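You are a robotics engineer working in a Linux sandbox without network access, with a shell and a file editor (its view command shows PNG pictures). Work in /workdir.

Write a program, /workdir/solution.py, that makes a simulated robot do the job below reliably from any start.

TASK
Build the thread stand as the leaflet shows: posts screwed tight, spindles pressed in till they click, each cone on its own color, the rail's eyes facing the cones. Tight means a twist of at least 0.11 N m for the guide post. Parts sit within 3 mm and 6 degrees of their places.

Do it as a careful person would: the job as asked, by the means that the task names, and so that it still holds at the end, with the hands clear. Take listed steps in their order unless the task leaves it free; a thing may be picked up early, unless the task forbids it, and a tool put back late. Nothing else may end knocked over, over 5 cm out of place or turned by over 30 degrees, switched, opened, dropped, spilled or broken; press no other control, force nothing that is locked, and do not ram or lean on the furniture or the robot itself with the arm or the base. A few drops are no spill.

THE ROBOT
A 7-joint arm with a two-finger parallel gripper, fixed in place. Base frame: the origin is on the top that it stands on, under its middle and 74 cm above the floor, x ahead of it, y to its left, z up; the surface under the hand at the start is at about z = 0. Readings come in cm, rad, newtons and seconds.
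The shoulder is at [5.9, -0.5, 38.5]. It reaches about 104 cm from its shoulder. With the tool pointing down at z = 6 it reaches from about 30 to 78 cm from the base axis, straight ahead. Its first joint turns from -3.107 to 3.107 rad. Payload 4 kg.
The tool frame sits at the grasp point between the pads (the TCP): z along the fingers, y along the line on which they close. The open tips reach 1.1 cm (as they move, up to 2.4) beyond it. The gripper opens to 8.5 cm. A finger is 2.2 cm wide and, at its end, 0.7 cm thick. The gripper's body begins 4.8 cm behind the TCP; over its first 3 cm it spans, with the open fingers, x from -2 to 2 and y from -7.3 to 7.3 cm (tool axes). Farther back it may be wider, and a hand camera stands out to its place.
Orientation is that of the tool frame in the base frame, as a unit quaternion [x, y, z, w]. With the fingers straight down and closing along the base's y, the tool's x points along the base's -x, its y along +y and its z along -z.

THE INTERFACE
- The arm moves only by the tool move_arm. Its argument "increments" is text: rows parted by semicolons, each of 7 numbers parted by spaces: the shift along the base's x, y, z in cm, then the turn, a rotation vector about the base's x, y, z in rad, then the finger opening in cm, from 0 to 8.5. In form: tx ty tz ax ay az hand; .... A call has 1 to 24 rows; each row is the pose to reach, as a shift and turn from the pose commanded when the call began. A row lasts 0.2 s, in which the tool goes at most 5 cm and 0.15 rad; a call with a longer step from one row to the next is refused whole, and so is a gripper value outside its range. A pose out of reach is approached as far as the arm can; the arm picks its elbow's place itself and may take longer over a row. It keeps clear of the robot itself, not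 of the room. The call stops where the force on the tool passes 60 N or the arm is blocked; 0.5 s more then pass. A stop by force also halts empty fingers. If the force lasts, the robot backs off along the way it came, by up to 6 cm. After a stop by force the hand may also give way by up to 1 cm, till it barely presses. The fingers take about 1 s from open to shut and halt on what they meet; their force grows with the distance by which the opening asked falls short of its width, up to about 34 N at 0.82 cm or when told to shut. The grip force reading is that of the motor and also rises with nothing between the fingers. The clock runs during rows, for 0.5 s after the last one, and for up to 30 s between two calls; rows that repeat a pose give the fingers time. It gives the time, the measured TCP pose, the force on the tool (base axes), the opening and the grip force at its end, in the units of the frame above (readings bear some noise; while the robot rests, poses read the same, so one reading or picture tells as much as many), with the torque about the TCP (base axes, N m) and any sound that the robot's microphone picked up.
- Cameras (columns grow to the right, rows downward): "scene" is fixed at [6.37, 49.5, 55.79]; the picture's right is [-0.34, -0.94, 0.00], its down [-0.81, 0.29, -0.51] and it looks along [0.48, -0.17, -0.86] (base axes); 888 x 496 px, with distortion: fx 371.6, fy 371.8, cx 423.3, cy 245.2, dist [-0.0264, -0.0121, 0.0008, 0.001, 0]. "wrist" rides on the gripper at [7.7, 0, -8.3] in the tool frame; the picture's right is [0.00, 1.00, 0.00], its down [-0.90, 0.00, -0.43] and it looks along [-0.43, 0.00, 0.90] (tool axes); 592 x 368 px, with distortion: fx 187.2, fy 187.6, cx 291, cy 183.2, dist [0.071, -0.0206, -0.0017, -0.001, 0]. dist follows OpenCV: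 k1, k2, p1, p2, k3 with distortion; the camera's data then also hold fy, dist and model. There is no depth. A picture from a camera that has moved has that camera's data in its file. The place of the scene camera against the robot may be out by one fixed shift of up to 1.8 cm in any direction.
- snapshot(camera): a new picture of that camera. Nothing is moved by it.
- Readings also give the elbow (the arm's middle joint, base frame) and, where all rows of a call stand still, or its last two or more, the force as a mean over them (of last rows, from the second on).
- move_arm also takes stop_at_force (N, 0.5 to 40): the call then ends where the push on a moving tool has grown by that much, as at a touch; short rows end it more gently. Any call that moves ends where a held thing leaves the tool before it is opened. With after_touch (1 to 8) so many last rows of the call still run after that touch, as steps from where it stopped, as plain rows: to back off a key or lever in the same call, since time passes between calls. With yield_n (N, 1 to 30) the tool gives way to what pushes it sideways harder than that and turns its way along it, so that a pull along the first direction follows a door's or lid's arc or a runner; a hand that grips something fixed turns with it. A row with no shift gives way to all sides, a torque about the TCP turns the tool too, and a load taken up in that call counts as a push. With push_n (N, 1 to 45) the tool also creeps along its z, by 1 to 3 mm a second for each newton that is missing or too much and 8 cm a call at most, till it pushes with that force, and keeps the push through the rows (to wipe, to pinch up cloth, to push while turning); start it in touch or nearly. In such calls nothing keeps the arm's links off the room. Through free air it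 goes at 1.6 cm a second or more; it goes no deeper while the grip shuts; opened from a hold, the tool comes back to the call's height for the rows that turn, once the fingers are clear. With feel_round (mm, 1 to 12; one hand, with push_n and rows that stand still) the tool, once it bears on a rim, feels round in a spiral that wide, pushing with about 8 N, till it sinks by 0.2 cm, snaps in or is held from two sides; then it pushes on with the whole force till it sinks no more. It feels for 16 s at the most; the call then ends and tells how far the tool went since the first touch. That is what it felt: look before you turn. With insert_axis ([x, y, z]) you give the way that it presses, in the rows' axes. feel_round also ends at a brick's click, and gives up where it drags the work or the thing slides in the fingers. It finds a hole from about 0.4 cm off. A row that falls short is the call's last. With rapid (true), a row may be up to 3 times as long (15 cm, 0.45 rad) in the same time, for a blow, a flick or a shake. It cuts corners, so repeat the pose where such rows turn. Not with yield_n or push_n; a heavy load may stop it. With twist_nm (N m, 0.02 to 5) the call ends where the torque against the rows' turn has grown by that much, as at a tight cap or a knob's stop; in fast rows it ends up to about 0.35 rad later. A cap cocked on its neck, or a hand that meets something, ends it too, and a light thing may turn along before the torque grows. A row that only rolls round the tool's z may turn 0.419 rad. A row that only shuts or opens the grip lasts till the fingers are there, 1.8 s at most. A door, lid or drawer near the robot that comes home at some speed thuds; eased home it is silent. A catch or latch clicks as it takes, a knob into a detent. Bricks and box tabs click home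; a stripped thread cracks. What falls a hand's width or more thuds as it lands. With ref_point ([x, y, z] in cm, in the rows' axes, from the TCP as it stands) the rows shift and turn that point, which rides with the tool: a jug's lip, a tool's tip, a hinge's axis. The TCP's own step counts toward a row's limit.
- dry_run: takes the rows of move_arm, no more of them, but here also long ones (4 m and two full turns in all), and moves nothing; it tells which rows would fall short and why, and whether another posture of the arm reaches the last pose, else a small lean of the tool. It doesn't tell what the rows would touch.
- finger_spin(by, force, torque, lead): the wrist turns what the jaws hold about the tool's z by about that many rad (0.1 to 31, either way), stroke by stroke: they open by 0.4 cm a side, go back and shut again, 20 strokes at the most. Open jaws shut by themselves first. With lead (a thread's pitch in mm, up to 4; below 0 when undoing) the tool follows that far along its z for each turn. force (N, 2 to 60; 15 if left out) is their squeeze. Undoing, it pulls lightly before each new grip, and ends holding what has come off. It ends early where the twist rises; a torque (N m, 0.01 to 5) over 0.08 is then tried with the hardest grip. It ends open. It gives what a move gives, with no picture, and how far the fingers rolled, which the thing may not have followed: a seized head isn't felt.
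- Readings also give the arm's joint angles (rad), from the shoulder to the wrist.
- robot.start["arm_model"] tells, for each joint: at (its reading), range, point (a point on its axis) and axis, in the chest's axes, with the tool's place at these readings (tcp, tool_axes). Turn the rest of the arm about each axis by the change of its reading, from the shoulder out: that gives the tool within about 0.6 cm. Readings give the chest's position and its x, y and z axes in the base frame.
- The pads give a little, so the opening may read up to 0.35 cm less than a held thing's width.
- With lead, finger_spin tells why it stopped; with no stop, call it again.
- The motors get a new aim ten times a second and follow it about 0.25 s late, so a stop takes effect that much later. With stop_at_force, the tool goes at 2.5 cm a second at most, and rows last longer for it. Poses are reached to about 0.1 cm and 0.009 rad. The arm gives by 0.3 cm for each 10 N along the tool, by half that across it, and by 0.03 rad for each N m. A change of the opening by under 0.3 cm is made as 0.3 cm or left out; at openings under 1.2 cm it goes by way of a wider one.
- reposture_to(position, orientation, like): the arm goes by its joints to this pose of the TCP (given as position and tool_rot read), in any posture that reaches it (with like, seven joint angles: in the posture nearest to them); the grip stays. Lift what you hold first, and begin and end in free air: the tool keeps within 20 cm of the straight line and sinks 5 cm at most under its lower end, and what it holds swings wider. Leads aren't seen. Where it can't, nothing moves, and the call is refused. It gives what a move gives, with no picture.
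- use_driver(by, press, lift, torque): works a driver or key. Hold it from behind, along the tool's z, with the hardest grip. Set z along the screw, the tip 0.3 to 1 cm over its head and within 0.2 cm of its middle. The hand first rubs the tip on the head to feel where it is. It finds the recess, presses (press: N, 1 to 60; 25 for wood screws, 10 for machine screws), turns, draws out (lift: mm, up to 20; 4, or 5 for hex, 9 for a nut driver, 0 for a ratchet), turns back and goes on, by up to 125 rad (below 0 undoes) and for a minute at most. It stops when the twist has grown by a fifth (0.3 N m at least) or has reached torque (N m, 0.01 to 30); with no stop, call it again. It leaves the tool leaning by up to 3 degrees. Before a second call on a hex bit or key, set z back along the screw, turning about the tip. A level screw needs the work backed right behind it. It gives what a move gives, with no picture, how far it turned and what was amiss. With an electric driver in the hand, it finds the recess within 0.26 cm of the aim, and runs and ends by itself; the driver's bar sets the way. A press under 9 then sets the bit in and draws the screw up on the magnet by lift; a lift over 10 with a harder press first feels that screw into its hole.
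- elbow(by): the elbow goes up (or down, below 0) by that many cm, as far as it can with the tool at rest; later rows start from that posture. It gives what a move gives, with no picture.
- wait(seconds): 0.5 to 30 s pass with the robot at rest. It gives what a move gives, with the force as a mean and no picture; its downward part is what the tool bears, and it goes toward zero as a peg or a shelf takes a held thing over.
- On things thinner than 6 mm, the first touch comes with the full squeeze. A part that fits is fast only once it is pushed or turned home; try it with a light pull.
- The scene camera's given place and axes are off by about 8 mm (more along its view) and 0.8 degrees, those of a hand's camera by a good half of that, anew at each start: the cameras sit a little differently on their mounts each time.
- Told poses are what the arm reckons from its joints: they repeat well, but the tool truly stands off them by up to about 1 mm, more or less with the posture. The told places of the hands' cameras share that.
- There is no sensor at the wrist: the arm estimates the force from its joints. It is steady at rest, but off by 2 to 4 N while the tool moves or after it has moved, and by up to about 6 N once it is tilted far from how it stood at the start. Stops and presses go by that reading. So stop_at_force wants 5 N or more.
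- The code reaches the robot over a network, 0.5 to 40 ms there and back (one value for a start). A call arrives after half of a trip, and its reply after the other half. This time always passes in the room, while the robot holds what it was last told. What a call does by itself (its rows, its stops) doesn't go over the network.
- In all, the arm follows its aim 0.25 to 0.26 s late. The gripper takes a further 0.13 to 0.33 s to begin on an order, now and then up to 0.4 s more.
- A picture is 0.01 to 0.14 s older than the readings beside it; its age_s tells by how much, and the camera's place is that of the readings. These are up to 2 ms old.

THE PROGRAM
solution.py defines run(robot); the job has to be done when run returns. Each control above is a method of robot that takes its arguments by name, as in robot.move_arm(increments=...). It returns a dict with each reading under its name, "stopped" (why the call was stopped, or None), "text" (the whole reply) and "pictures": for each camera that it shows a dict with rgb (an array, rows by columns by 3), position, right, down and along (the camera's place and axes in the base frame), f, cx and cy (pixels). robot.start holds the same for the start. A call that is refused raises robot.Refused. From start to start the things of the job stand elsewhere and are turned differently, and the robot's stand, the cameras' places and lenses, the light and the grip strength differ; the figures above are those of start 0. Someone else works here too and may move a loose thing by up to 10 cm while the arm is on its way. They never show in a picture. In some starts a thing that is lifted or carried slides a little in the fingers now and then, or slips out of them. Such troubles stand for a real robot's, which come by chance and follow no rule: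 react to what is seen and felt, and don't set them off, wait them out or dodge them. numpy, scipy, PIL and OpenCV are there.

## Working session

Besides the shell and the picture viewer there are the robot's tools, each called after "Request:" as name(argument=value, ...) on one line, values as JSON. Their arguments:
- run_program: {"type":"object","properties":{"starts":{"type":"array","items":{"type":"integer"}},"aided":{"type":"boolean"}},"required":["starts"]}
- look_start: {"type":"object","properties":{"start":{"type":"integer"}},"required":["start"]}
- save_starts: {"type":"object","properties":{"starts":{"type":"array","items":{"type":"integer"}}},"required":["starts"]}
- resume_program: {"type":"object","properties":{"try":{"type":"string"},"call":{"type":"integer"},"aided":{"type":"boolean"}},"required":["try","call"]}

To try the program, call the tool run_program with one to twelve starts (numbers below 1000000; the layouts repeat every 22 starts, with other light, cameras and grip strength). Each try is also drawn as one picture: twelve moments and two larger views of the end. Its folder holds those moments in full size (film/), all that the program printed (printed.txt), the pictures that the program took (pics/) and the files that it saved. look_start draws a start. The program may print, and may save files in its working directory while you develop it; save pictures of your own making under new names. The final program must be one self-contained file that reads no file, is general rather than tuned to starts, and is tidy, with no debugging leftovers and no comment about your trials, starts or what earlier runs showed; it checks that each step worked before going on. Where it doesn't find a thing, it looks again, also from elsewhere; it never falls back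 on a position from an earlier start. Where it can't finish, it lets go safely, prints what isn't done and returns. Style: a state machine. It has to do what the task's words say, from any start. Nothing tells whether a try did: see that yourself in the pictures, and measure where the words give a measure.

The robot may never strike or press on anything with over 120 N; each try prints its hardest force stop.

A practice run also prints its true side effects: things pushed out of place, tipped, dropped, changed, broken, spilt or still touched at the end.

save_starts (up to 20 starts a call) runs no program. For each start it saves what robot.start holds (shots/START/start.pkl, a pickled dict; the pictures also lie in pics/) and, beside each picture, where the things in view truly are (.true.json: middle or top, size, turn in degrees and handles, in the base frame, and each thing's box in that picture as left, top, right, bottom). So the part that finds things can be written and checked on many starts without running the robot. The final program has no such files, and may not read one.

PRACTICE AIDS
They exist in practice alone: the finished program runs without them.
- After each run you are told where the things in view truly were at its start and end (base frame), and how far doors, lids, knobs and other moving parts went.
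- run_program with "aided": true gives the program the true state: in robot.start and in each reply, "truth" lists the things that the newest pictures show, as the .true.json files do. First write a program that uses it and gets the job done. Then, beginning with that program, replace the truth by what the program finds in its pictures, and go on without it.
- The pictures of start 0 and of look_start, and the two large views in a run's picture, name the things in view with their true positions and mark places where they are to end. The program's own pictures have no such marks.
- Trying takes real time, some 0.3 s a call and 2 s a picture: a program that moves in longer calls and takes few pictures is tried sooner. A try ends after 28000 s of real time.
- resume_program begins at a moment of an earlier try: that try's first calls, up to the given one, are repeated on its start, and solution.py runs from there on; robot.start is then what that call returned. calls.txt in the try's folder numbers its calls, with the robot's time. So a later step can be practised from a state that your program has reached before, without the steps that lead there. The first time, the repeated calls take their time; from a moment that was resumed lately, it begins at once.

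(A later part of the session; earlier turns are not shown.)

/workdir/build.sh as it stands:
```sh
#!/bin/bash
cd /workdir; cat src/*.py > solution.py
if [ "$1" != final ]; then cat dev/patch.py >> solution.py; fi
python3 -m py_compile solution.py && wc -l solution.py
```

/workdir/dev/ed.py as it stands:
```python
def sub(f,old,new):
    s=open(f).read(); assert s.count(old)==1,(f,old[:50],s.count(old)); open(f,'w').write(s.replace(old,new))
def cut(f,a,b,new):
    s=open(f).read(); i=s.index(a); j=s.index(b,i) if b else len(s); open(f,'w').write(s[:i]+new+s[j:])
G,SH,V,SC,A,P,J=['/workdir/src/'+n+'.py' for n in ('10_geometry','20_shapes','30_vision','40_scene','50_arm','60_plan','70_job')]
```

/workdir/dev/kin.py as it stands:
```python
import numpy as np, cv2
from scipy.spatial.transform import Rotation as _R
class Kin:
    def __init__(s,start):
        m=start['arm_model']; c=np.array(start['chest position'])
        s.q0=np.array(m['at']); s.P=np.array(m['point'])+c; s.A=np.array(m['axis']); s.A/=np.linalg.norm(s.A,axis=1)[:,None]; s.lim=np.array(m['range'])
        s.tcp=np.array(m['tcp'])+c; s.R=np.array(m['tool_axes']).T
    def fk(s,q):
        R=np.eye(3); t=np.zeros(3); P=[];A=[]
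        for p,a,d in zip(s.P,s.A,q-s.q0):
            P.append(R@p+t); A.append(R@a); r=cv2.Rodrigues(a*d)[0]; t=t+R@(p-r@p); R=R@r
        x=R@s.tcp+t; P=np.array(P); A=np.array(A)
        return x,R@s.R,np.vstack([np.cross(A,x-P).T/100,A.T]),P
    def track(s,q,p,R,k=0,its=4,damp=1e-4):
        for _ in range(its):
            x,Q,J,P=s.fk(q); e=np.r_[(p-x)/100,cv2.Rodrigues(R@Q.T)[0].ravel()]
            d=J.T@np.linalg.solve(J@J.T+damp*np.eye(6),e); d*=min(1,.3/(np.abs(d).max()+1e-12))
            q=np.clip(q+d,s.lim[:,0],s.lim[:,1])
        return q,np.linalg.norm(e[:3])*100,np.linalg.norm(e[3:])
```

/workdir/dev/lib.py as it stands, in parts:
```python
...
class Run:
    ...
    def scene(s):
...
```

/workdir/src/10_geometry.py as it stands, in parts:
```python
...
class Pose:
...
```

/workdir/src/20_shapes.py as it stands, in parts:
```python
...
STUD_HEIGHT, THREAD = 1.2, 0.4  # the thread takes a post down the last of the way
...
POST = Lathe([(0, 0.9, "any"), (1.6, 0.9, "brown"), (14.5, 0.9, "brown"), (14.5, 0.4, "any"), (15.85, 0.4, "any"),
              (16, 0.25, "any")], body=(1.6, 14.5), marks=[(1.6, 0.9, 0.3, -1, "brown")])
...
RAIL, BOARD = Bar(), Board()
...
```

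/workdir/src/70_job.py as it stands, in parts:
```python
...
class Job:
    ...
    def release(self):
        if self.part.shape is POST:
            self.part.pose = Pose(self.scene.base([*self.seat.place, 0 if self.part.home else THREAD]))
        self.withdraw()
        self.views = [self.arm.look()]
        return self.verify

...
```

```bash
cd /workdir; cat > /tmp/e7.py <<'E'
exec(open('/workdir/dev/ed.py').read())
sub(J,'''        if self.part.shape is POST:
            self.part.pose = Pose(self.scene.base([*self.seat.place, 0 if self.part.home else THREAD]))
''','''        part, seat = self.part, self.seat
        if part.shape is not RAIL:
            part.pose = Pose(self.scene.base([*seat.place, 0 if part.shape is POST and part.home else seat.home]))
''')
E
python3 /tmp/e7.py; OMP_NUM_THREADS=1 python3 dev/mock.py 1,17 0 0 | grep RESULT; ./build.sh
```

```text
RESULT 1 0 OK gap (0.09, 'ground', 250) dry 43 q6 0.35 []
RESULT 17 0 OK gap (0.18, 'ground', 254) dry 42 q6 0.22 []
1982 solution.py
```

Request:
run_program(starts=[1,11,2,5,3,4,7,8,9,10,12,13], aided=true)

```text
start 1: the program ran to its end; ended at 710 s after 293 calls; force stops 0; side effects: none; picture: runs/019_start1/film.png
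truly, at the start (base frame, cm): thread stand base middle [37.4, 40.5, 3.2], turned 135.0 degrees; quilting cone middle [1.7, 77.0, 2.2], turned 31.0 degrees; quilting cone middle [9.7, 60.2, 6.0], turned -157.0 degrees; quilting cone middle [32.9, 73.3, 6.0], turned 85.0 degrees; thread guide rail middle [48.7, 51.9, 2.0], turned 135.0 degrees; round pincushion middle [20.2, 80.4, 3.4], turned 100.0 degrees; cone spindle middle [62.5, 30.4, 5.6], turned -45.0 degrees; cone spindle middle [57.3, 25.1, 5.6], turned -45.0 degrees; cone spindle middle [52.0, 19.7, 5.6], turned -45.0 degrees; guide post middle [64.7, 19.8, 9.3], turned -45.0 degrees; guide post middle [58.4, 13.4, 9.3], turned -45.0 degrees
truly, at the end (base frame, cm): thread stand base middle [37.2, 40.3, 3.2], turned 136.0 degrees; quilting cone middle [47.3, 34.1, 8.6], turned -93.0 degrees; quilting cone middle [41.3, 39.9, 8.6], turned 176.0 degrees; quilting cone middle [35.3, 45.5, 8.6], turned 131.0 degrees; thread guide rail middle [37.2, 35.6, 19.1], turned 136.0 degrees; round pincushion middle [29.3, 50.6, 6.0], turned 26.0 degrees; guide post middle [29.1, 41.8, 11.9], turned 3.0 degrees; guide post middle [43.9, 27.8, 11.9], turned -28.0 degrees; thread stand project board middle [40.6, 43.7, 1.4], turned 135.0 degrees; thread stand leaflet middle [12.2, 23.1, 13.3], turned 125.0 degrees
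guide@216 guide@374 spind@400 spind@426 spind@454 [524] carry: the pink cone slipped out of the fingers
pink@568 yello@599 blue@624 pincu@666 rail@704 [710] The thread stand is built.
real 3367s cpu 64s calls 293 robot 710 {'snapshot': 87, 'dry_run': 120, 'move_arm': 1600, 'elbow': 32, 'finger_spin': 1364}

start 11: the program ran to its end; ended at 651 s after 275 calls; force stops 0; side effects: none; picture: runs/019_start11/film.png
truly, at the start (base frame, cm): thread stand base middle [47.3, 31.6, 3.2], turned 122.0 degrees; quilting cone middle [27.3, 70.5, 6.0], turned 61.0 degrees; quilting cone middle [23.4, 45.1, 6.0], turned -7.0 degrees; quilting cone middle [12.2, 73.9, 2.2], turned 37.0 degrees; thread guide rail middle [55.6, 45.1, 2.0], turned 135.0 degrees; round pincushion middle [36.4, 73.0, 3.4], turned 73.0 degrees; cone spindle middle [69.6, 23.7, 5.6], turned -45.0 degrees; cone spindle middle [64.3, 18.3, 5.6], turned -45.0 degrees; cone spindle middle [59.0, 13.0, 5.6], turned -45.0 degrees; guide post middle [71.8, 13.1, 9.3], turned -45.0 degrees; guide post middle [65.4, 6.7, 9.3], turned -45.0 degrees; thread stand leaflet middle [26.5, 14.0, 13.3], turned 135.0 degrees
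truly, at the end (base frame, cm): thread stand base middle [47.3, 31.6, 3.2], turned 122.0 degrees; quilting cone middle [55.5, 23.2, 8.6], turned 107.0 degrees; quilting cone middle [51.1, 30.2, 8.6], turned -51.0 degrees; quilting cone middle [46.8, 37.1, 8.6], turned -164.0 degrees; thread guide rail middle [46.1, 26.9, 19.1], turned 122.0 degrees; round pincushion middle [42.1, 43.5, 6.0], turned -1.0 degrees; cone spindle middle [55.6, 23.2, 6.8], turned -29.0 degrees; guide post middle [39.8, 35.0, 11.9], turned -15.0 degrees; guide post middle [50.7, 17.8, 11.9], turned -29.0 degrees; thread stand project board middle [47.6, 37.0, 1.4], turned 135.0 degrees; thread stand leaflet middle [26.5, 14.0, 13.3], turned 135.0 degrees
guide@214 guide@361 spind@392 spind@418 spind@443 pink@471 yello@500 blue@589 pincu@610 rail@645 [651] The thread stand is built.
real 2904s cpu 60s calls 275 robot 651 {'snapshot': 73, 'dry_run': 110, 'move_arm': 1329, 'elbow': 13, 'finger_spin': 1192}

start 2: the program ran to its end; ended at 663 s after 267 calls; force stops 0; side effects: none; picture: runs/019_start2/film.png
truly, at the start (base frame, cm): thread stand base middle [48.3, 36.3, 3.2], turned 134.0 degrees; quilting cone middle [30.8, 57.1, 6.0], turned 16.0 degrees; quilting cone middle [49.6, 66.6, 6.0], turned -63.0 degrees; quilting cone middle [40.2, 64.9, 6.0], turned 132.0 degrees; thread guide rail middle [64.2, 39.9, 2.0], turned 115.0 degrees; round pincushion middle [24.1, 79.1, 2.2], turned -130.0 degrees; cone spindle middle [73.3, 25.8, 5.6], turned -46.0 degrees; cone spindle middle [68.0, 20.6, 5.6], turned -46.0 degrees; cone spindle middle [62.6, 15.3, 5.6], turned -46.0 degrees; guide post middle [75.3, 15.2, 9.3], turned -46.0 degrees;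 guide post middle [68.9, 8.9, 9.3], turned -46.0 degrees; thread stand leaflet middle [26.3, 19.5, 13.3], turned 133.0 degrees; thread stand project board middle [51.5, 39.5, 1.4], turned 134.0 degrees
truly, at the end (base frame, cm): thread stand base middle [48.3, 36.3, 3.2], turned 134.0 degrees; quilting cone middle [58.0, 29.8, 8.6], turned -14.0 degrees; quilting cone middle [52.4, 35.7, 8.6], turned -93.0 degrees; quilting cone middle [46.7, 41.5, 8.6], turned 162.0 degrees; thread guide rail middle [48.2, 31.5, 19.1], turned 134.0 degrees; round pincushion middle [40.7, 46.7, 6.0], turned 76.0 degrees; guide post middle [40.3, 38.1, 11.9], turned 0.0 degrees; guide post middle [54.6, 23.5, 11.9], turned -29.0 degrees; thread stand project board middle [51.5, 39.5, 1.4], turned 134.0 degrees; thread stand leaflet middle [26.3, 19.5, 13.3], turned 133.0 degrees
guide@232 guide@378 spind@404 spind@430 spind@456 pink@482 yello@508 blue@532 pincu@612 rail@657 [663] The thread stand is built.
real 3194s cpu 58s calls 267 robot 663 {'snapshot': 71, 'dry_run': 116, 'move_arm': 1377, 'finger_spin': 1488}

start 5: the program ran to its end; ended at 679 s after 308 calls; force stops 0; side effects: none; picture: runs/019_start5/film.png
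truly, at the start (base frame, cm): thread stand base middle [40.4, 43.0, 3.2], turned 135.0 degrees; quilting cone middle [21.9, 84.9, 6.0], turned -129.0 degrees; quilting cone middle [19.2, 48.0, 6.0], turned 109.0 degrees; quilting cone middle [36.1, 72.3, 6.0], turned -151.0 degrees; thread guide rail middle [51.8, 54.2, 2.0], turned 135.0 degrees; round pincushion middle [44.6, 70.8, 3.4], turned 144.0 degrees; cone spindle middle [65.4, 32.6, 5.6], turned -45.0 degrees; cone spindle middle [60.1, 27.3, 5.6], turned -45.0 degrees; cone spindle middle [54.7, 22.0, 5.6], turned -45.0 degrees; guide post middle [67.5, 22.0, 9.3], turned -45.0 degrees; guide post middle [61.0, 15.6, 9.3], turned -45.0 degrees; thread stand leaflet middle [14.4, 28.8, 13.3], turned 129.0 degrees
truly, at the end (base frame, cm): thread stand base middle [40.4, 43.0, 3.2], turned 135.0 degrees; quilting cone middle [50.4, 36.5, 8.6], turned 91.0 degrees; quilting cone middle [44.5, 42.5, 8.6], turned -54.0 degrees; quilting cone middle [38.7, 48.3, 8.6], turned -105.0 degrees; thread guide rail middle [40.3, 38.3, 19.1], turned 134.0 degrees; round pincushion middle [32.8, 53.6, 6.0], turned 99.0 degrees; cone spindle middle [50.2, 36.6, 6.8], turned -30.0 degrees; guide post middle [32.4, 44.8, 11.9], turned 2.0 degrees; guide post middle [46.7, 30.3, 11.9], turned -30.0 degrees; thread stand project board middle [43.6, 46.2, 1.4], turned 135.0 degrees; thread stand leaflet middle [14.4, 28.8, 13.3], turned 129.0 degrees
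guide@212 guide@360 spind@384 spind@411 spind@439 pink@468 [486] carry: the yellow cone slipped out of the fingers
yello@574 blue@601 pincu@626 [645] carry: the rail slipped out of the fingers
rail@674 [679] The thread stand is built.
real 3294s cpu 65s calls 308 robot 679 {'snapshot': 80, 'dry_run': 118, 'move_arm': 1467, 'finger_spin': 1428, 'elbow': 28}

start 3: the program ran to its end; ended at 588 s after 237 calls; force stops 0; side effects: none; picture: runs/019_start3/film.png
truly, at the start (base frame, cm): thread stand base middle [36.4, 39.7, 3.2], turned 135.0 degrees; quilting cone middle [29.3, 70.0, 6.0], turned 46.0 degrees; quilting cone middle [6.2, 71.3, 6.0], turned 88.0 degrees; quilting cone middle [23.9, 77.8, 6.0], turned 151.0 degrees; thread guide rail middle [46.9, 54.1, 2.0], turned 174.0 degrees; round pincushion middle [36.0, 66.8, 3.4], turned 24.0 degrees; cone spindle middle [61.5, 29.4, 5.6], turned -45.0 degrees; cone spindle middle [56.2, 24.1, 5.6], turned -45.0 degrees; cone spindle middle [50.8, 18.8, 5.6], turned -45.0 degrees; guide post middle [63.6, 18.8, 9.3], turned -45.0 degrees; guide post middle [57.2, 12.4, 9.3], turned -45.0 degrees; thread stand leaflet middle [13.6, 20.0, 13.3], turned 132.0 degrees; thread stand project board middle [39.6, 42.9, 1.4], turned 135.0 degrees
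truly, at the end (base frame, cm): thread stand base middle [36.4, 39.7, 3.2], turned 135.0 degrees; quilting cone middle [46.3, 33.2, 8.6], turned -29.0 degrees; quilting cone middle [40.4, 39.1, 8.6], turned 44.0 degrees; quilting cone middle [34.6, 44.9, 8.6], turned -164.0 degrees; thread guide rail middle [36.3, 34.9, 19.1], turned 135.0 degrees; round pincushion middle [28.7, 50.2, 6.0], turned 24.0 degrees; cone spindle middle [46.3, 33.3, 6.8], turned -30.0 degrees; guide post middle [28.3, 41.4, 11.9], turned 0.0 degrees; guide post middle [42.7, 27.0, 11.9], turned -29.0 degrees; thread stand project board middle [39.6, 42.9, 1.4], turned 135.0 degrees; thread stand leaflet middle [13.6, 20.0, 13.3], turned 132.0 degrees
guide@216 guide@356 spind@387 spind@412 spind@440 pink@470 yello@498 blue@524 pincu@545 rail@583 [588] The thread stand is built.
real 2912s cpu 57s calls 237 robot 588 {'snapshot': 63, 'dry_run': 110, 'move_arm': 1190, 'finger_spin': 1347, 'elbow': 12}

start 4: the program ran to its end; ended at 598 s after 234 calls; force stops 0; side effects: none; picture: runs/019_start4/film.png
truly, at the start (base frame, cm): thread stand base middle [31.8, 44.6, 3.2], turned 135.0 degrees; quilting cone middle [18.4, 77.3, 6.0], turned -115.0 degrees; quilting cone middle [3.8, 66.9, 6.0], turned 141.0 degrees; quilting cone middle [28.3, 63.2, 6.0], turned 134.0 degrees; thread guide rail middle [43.1, 55.9, 2.0], turned 135.0 degrees; round pincushion middle [13.3, 45.8, 3.4], turned -131.0 degrees; cone spindle middle [56.9, 34.3, 5.6], turned -45.0 degrees; cone spindle middle [51.6, 29.0, 5.6], turned -45.0 degrees; cone spindle middle [46.3, 23.7, 5.6], turned -45.0 degrees; guide post middle [59.0, 23.7, 9.3], turned -45.0 degrees; guide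 post middle [52.7, 17.3, 9.3], turned -45.0 degrees; thread stand project board middle [35.0, 47.7, 1.4], turned 135.0 degrees; thread stand leaflet middle [13.6, 19.6, 13.3], turned 135.0 degrees
truly, at the end (base frame, cm): thread stand base middle [31.8, 44.6, 3.2], turned 135.0 degrees; quilting cone middle [41.7, 38.0, 8.6], turned 123.0 degrees; quilting cone middle [35.9, 44.0, 8.6], turned 96.0 degrees; quilting cone middle [30.0, 49.8, 8.6], turned 118.0 degrees; thread guide rail middle [31.7, 39.8, 19.1], turned 135.0 degrees; round pincushion middle [24.1, 55.1, 6.0], turned -131.0 degrees; guide post middle [23.7, 46.3, 11.9], turned 0.0 degrees; guide post middle [38.2, 31.8, 11.9], turned -29.0 degrees; thread stand project board middle [35.0, 47.7, 1.4], turned 135.0 degrees; thread stand leaflet middle [13.6, 19.6, 13.3], turned 135.0 degrees
guide@214 guide@362 spind@389 spind@424 spind@450 pink@478 yello@512 blue@535 pincu@559 rail@593 [598] The thread stand is built.
real 2891s cpu 51s calls 234 robot 598 {'snapshot': 67, 'dry_run': 114, 'move_arm': 1205, 'finger_spin': 1344}

start 7: the program ran to its end; ended at 683 s after 303 calls; force stops 0; side effects: none; picture: runs/019_start7/film.png
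truly, at the start (base frame, cm): thread stand base middle [38.7, 41.7, 3.2], turned 134.0 degrees; quilting cone middle [11.2, 70.2, 6.0], turned 125.0 degrees; quilting cone middle [23.7, 67.1, 6.0], turned 17.0 degrees; quilting cone middle [41.5, 68.8, 6.0], turned 75.0 degrees; thread guide rail middle [51.9, 53.2, 2.0], turned -26.0 degrees; round pincushion middle [29.4, 82.9, 3.4], turned -10.0 degrees; cone spindle middle [64.0, 34.3, 5.6], turned -45.0 degrees; cone spindle middle [58.7, 29.0, 5.6], turned -45.0 degrees; cone spindle middle [53.4, 23.7, 5.6], turned -45.0 degrees; guide post middle [66.1, 23.7, 9.3], turned -45.0 degrees; guide post middle [59.8, 17.3, 9.3], turned -45.0 degrees; thread stand leaflet middle [15.2, 25.6, 13.3], turned 126.0 degrees; thread stand project board middle [42.1, 47.7, 1.4], turned 135.0 degrees; red cloth weight middle [26.5, -14.2, 5.0], turned -45.0 degrees; folded baby t-shirt middle [24.2, -16.5, 3.0], turned -44.0 degrees
truly, at the end (base frame, cm): thread stand base middle [38.7, 41.6, 3.2], turned 134.0 degrees; quilting cone middle [48.5, 35.1, 8.6], turned 80.0 degrees; quilting cone middle [42.8, 41.0, 8.6], turned -28.0 degrees; quilting cone middle [37.0, 47.0, 8.6], turned 150.0 degrees; thread guide rail middle [38.5, 36.9, 19.1], turned 134.0 degrees; round pincushion middle [31.2, 52.2, 6.0], turned -100.0 degrees; guide post middle [30.7, 43.4, 11.9], turned -85.0 degrees; thread stand project board middle [42.1, 47.7, 1.4], turned 135.0 degrees; thread stand leaflet middle [15.2, 25.6, 13.3], turned 126.0 degrees
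guide@210 [228] carry: the arm was stopped on its way
[234] put_down: the guide post slipped out of the fingers
guide@451 spind@476 spind@503 spind@530 pink@558 yello@583 blue@613 pincu@637 rail@678 [683] The thread stand is built.
real 3186s cpu 61s calls 303 robot 683 {'snapshot': 76, 'dry_run': 114, 'move_arm': 1466, 'finger_spin': 1333, 'elbow': 15}

start 8: the program ran to its end; ended at 610 s after 253 calls; force stops 0; side effects: none; picture: runs/019_start8/film.png
truly, at the start (base frame, cm): thread stand base middle [32.8, 45.2, 3.2], turned 136.0 degrees; quilting cone middle [8.4, 71.8, 6.0], turned -8.0 degrees; quilting cone middle [13.4, 49.3, 6.0], turned -127.0 degrees; quilting cone middle [27.9, 79.4, 6.0], turned 175.0 degrees; thread guide rail middle [42.9, 58.3, 2.0], turned 156.0 degrees; round pincushion middle [32.0, 70.7, 3.4], turned 116.0 degrees; cone spindle middle [58.0, 35.2, 5.6], turned -44.0 degrees; cone spindle middle [52.7, 29.9, 5.6], turned -44.0 degrees; cone spindle middle [47.5, 24.5, 5.6], turned -44.0 degrees; guide post middle [60.2, 24.6, 9.3], turned -44.0 degrees; guide post middle [53.9, 18.2, 9.3], turned -44.0 degrees; thread stand leaflet middle [17.2, 19.0, 13.3], turned 130.0 degrees
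truly, at the end (base frame, cm): thread stand base middle [32.8, 45.2, 3.2], turned 136.0 degrees; quilting cone middle [42.7, 38.9, 8.6], turned -46.0 degrees; quilting cone middle [36.9, 44.6, 8.6], turned -157.0 degrees; quilting cone middle [31.0, 50.4, 8.6], turned -126.0 degrees; thread guide rail middle [32.7, 40.4, 19.1], turned 135.0 degrees; round pincushion middle [25.0, 55.7, 6.0], turned 115.0 degrees; guide post middle [24.7, 46.8, 11.9], turned 1.0 degrees; guide post middle [39.3, 32.6, 11.9], turned -29.0 degrees; thread stand project board middle [35.9, 48.4, 1.4], turned 136.0 degrees; thread stand leaflet middle [17.2, 19.0, 13.3], turned 130.0 degrees
guide@214 guide@363 spind@390 spind@418 spind@444 pink@471 [487] carry: the yellow cone slipped out of the fingers
yello@526 blue@552 pincu@572 rail@604 [610] The thread stand is built.
real 2900s cpu 56s calls 253 robot 610 {'snapshot': 69, 'dry_run': 108, 'move_arm': 1189, 'elbow': 25, 'finger_spin': 1342}

start 9: the program ran to its end; ended at 621 s after 261 calls; force stops 0; side effects: none; picture: runs/019_start9/film.png
truly, at the start (base frame, cm): thread stand base middle [37.1, 46.3, 3.2], turned 135.0 degrees; quilting cone middle [17.0, 50.7, 6.0], turned 132.0 degrees; quilting cone middle [9.8, 62.0, 6.0], turned 4.0 degrees; quilting cone middle [33.8, 76.1, 6.0], turned -71.0 degrees; thread guide rail middle [47.9, 61.9, 2.0], turned -40.0 degrees; round pincushion middle [21.4, 62.2, 3.4], turned -144.0 degrees; cone spindle middle [62.2, 36.0, 5.6], turned -45.0 degrees; cone spindle middle [56.9, 30.7, 5.6], turned -45.0 degrees; cone spindle middle [51.6, 25.4, 5.6], turned -45.0 degrees; guide post middle [64.3, 25.4, 9.3], turned -45.0 degrees; guide post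 middle [57.9, 19.0, 9.3], turned -45.0 degrees; thread stand leaflet middle [16.4, 26.8, 13.3], turned 135.0 degrees; thread stand project board middle [40.3, 49.5, 1.4], turned 135.0 degrees
truly, at the end (base frame, cm): thread stand base middle [37.1, 46.3, 3.2], turned 135.0 degrees; quilting cone middle [46.9, 39.9, 8.6], turned 102.0 degrees; quilting cone middle [41.1, 45.7, 8.6], turned -25.0 degrees; quilting cone middle [35.4, 51.6, 8.6], turned -11.0 degrees; thread guide rail middle [37.1, 41.5, 19.1], turned 135.0 degrees; round pincushion middle [29.5, 56.8, 6.0], turned -160.0 degrees; cone spindle middle [47.0, 39.9, 6.8], turned -30.0 degrees; guide post middle [29.0, 48.0, 11.9], turned 0.0 degrees; guide post middle [43.4, 33.6, 11.9], turned -30.0 degrees; thread stand project board middle [40.3, 49.5, 1.4], turned 135.0 degrees; thread stand leaflet middle [16.4, 26.8, 13.3], turned 135.0 degrees
guide@213 guide@360 spind@385 spind@412 spind@440 pink@468 yello@498 blue@523 pincu@543 rail@616 [621] The thread stand is built.
real 2932s cpu 58s calls 261 robot 621 {'snapshot': 78, 'dry_run': 113, 'move_arm': 1247, 'finger_spin': 1323, 'elbow': 5}

start 10: the program ran to its end; ended at 624 s after 242 calls; force stops 0; side effects: none; picture: runs/019_start10/film.png
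truly, at the start (base frame, cm): thread stand base middle [39.4, 46.0, 3.2], turned 135.0 degrees; quilting cone middle [21.1, 85.5, 6.0], turned -86.0 degrees; quilting cone middle [18.9, 58.7, 6.0], turned -158.0 degrees; quilting cone middle [13.0, 73.9, 6.0], turned -46.0 degrees; thread guide rail middle [46.6, 57.8, 2.0], turned 138.0 degrees; round pincushion middle [30.5, 81.0, 3.4], turned 87.0 degrees; cone spindle middle [64.5, 35.7, 5.6], turned -45.0 degrees; cone spindle middle [59.1, 30.4, 5.6], turned -45.0 degrees; cone spindle middle [53.8, 25.2, 5.6], turned -45.0 degrees; guide post middle [66.6, 25.1, 9.3], turned -45.0 degrees; guide post middle [60.2, 18.8, 9.3], turned -45.0 degrees; thread stand leaflet middle [24.2, 20.0, 13.3], turned 136.0 degrees; thread stand project board middle [42.6, 49.2, 1.4], turned 135.0 degrees
truly, at the end (base frame, cm): thread stand base middle [39.3, 46.0, 3.2], turned 135.0 degrees; quilting cone middle [49.3, 39.6, 8.6], turned 94.0 degrees; quilting cone middle [43.3, 45.3, 8.6], turned 172.0 degrees; quilting cone middle [37.7, 51.2, 8.6], turned -2.0 degrees; thread guide rail middle [39.2, 41.2, 19.1], turned 135.0 degrees; round pincushion middle [31.8, 56.5, 6.0], turned 14.0 degrees; guide post middle [31.3, 47.8, 11.9], turned 1.0 degrees; guide post middle [45.6, 33.2, 11.9], turned -28.0 degrees; thread stand project board middle [42.6, 49.2, 1.4], turned 135.0 degrees; thread stand leaflet middle [24.2, 20.0, 13.3], turned 136.0 degrees
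guide@221 guide@369 spind@404 spind@434 spind@462 pink@498 yello@526 blue@552 pincu@576 rail@619 [624] The thread stand is built.
real 3154s cpu 54s calls 242 robot 624 {'snapshot': 65, 'dry_run': 110, 'move_arm': 1371, 'finger_spin': 1458, 'elbow': 10}

start 12: the program ran to its end; ended at 606 s after 235 calls; force stops 0; side effects: none; picture: runs/019_start12/film.png
truly, at the start (base frame, cm): thread stand base middle [33.2, 44.6, 3.2], turned 134.0 degrees; quilting cone middle [29.7, 70.1, 6.0], turned -140.0 degrees; quilting cone middle [27.6, 79.1, 6.0], turned -166.0 degrees; quilting cone middle [22.4, 65.3, 6.0], turned -87.0 degrees; thread guide rail middle [39.0, 56.8, 2.0], turned -55.0 degrees; round pincushion middle [9.2, 52.8, 3.4], turned -41.0 degrees; cone spindle middle [58.1, 34.0, 5.6], turned -46.0 degrees; cone spindle middle [52.8, 28.8, 5.6], turned -46.0 degrees; cone spindle middle [47.4, 23.6, 5.6], turned -46.0 degrees; guide post middle [60.1, 23.4, 9.3], turned -46.0 degrees; guide post middle [53.7, 17.1, 9.3], turned -46.0 degrees; dress form middle [47.4, -40.3, 42.4], turned to -0.0 degrees (shut 0.0, open 360.0)
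truly, at the end (base frame, cm): thread stand base middle [33.2, 44.6, 3.2], turned 134.0 degrees; quilting cone middle [42.9, 38.1, 8.6], turned -80.0 degrees; quilting cone middle [37.3, 44.0, 8.6], turned 135.0 degrees; quilting cone middle [31.4, 49.8, 8.6], turned -103.0 degrees; thread guide rail middle [33.0, 39.8, 19.1], turned 134.0 degrees; round pincushion middle [25.7, 55.2, 6.0], turned -56.0 degrees; cone spindle middle [43.0, 38.1, 6.8], turned -31.0 degrees; guide post middle [25.1, 46.4, 11.9], turned 1.0 degrees; guide post middle [39.4, 31.8, 11.9], turned -30.0 degrees; thread stand project board middle [36.4, 47.7, 1.4], turned 134.0 degrees; thread stand leaflet middle [17.9, 20.8, 13.3], turned 132.0 degrees
truly, parts that move: dress form turns from 0 (shut) to 360 (open) degrees: -0 at the start, -0 to -0 on the way, -0 at the end
guide@214 guide@379 spind@405 spind@432 spind@458 pink@485 yello@513 blue@537 pincu@561 rail@601 [606] The thread stand is built.
real 2912s cpu 52s calls 235 robot 606 {'snapshot': 62, 'dry_run': 105, 'move_arm': 1134, 'elbow': 16, 'finger_spin': 1435}

start 13: the program ran to its end; ended at 706 s after 316 calls; force stops 0; side effects: none; picture: runs/019_start13/film.png
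truly, at the start (base frame, cm): thread stand base middle [43.2, 41.0, 3.2], turned 136.0 degrees; quilting cone middle [18.2, 71.0, 6.0], turned -179.0 degrees; quilting cone middle [33.1, 80.9, 6.0], turned 64.0 degrees; quilting cone middle [46.5, 53.4, 6.0], turned -153.0 degrees; thread guide rail middle [60.4, 42.8, 2.0], turned -39.0 degrees; round pincushion middle [24.4, 75.7, 3.4], turned 141.0 degrees; cone spindle middle [68.4, 31.0, 5.6], turned -44.0 degrees; cone spindle middle [63.2, 25.6, 5.6], turned -44.0 degrees; cone spindle middle [58.0, 20.3, 5.6], turned -44.0 degrees; guide post middle [70.7, 20.4, 9.3], turned -44.0 degrees; guide post middle [64.4, 14.0, 9.3], turned -44.0 degrees; thread stand leaflet middle [25.0, 19.9, 13.3], turned 131.0 degrees; thread stand project board middle [46.4, 44.2, 1.4], turned 136.0 degrees
truly, at the end (base frame, cm): thread stand base middle [43.2, 40.9, 3.2], turned 136.0 degrees; quilting cone middle [53.1, 34.8, 8.6], turned -149.0 degrees; quilting cone middle [47.3, 40.4, 8.6], turned 21.0 degrees; quilting cone middle [41.4, 46.1, 8.6], turned -153.0 degrees; thread guide rail middle [43.1, 36.2, 19.1], turned 136.0 degrees; round pincushion middle [35.4, 51.3, 6.0], turned 96.0 degrees; guide post middle [49.8, 28.3, 11.9], turned -28.0 degrees; guide post middle [35.1, 42.5, 11.9], turned -129.0 degrees; thread stand project board middle [46.4, 44.2, 1.4], turned 136.0 degrees; thread stand leaflet middle [25.0, 19.9, 13.3], turned 131.0 degrees
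[88] carry: the guide post slipped out of the fingers
guide@237 guide@479 spind@507 spind@534 spind@562 pink@590 [596] the yellow cone is not seen where it was
yello@624 blue@646 pincu@666 rail@701 [706] The thread stand is built.
real 3262s cpu 67s calls 316 robot 706 {'snapshot': 82, 'dry_run': 119, 'move_arm': 1604, 'finger_spin': 1262}
```

```bash
cd /workdir; ls; ls runs | tail -30; wc -l src/* solution.py; cat build.sh
```

```text
__pycache__
build.sh
dev
mont.py
pics
runs
shots
show.sh
solution.py
src
start0
up.py
v
014_start26
014_start31
014_start33
014_start8
015_start8
016_start8
017_start1
017_start2
017_start5
017_start8
018_start0
018_start1
018_start11
018_start15
018_start17
018_start2
018_start5
018_start6
019_start1
019_start10
019_start11
019_start12
019_start13
019_start2
019_start3
019_start4
019_start5
019_start7
019_start8
019_start9
   102 src/10_geometry.py
   237 src/20_shapes.py
   311 src/30_vision.py
   268 src/40_scene.py
   289 src/50_arm.py
   232 src/60_plan.py
   461 src/70_job.py
  1982 solution.py
  3882 total
#!/bin/bash
cd /workdir; cat src/*.py > solution.py
if [ "$1" != final ]; then cat dev/patch.py >> solution.py; fi
python3 -m py_compile solution.py && wc -l solution.py
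```

```bash
cd /workdir; ls runs/019_start7; cat runs/019_start7/printed.txt; wc runs/019_start7/trace.txt
```

```text
calls.txt
film
film.png
log.pkl
pics
printed.txt
solution.py
trace.txt
guide@210 [228] carry: the arm was stopped on its way
[234] put_down: the guide post slipped out of the fingers
guide@451 spind@476 spind@503 spind@530 pink@558 yello@583 blue@613 pincu@637 rail@678 [683] The thread stand is built.
real 3186s cpu 61s calls 303 robot 683 {'snapshot': 76, 'dry_run': 114, 'move_arm': 1466, 'finger_spin': 1333, 'elbow': 15}
  349  4464 25193 runs/019_start7/trace.txt
```

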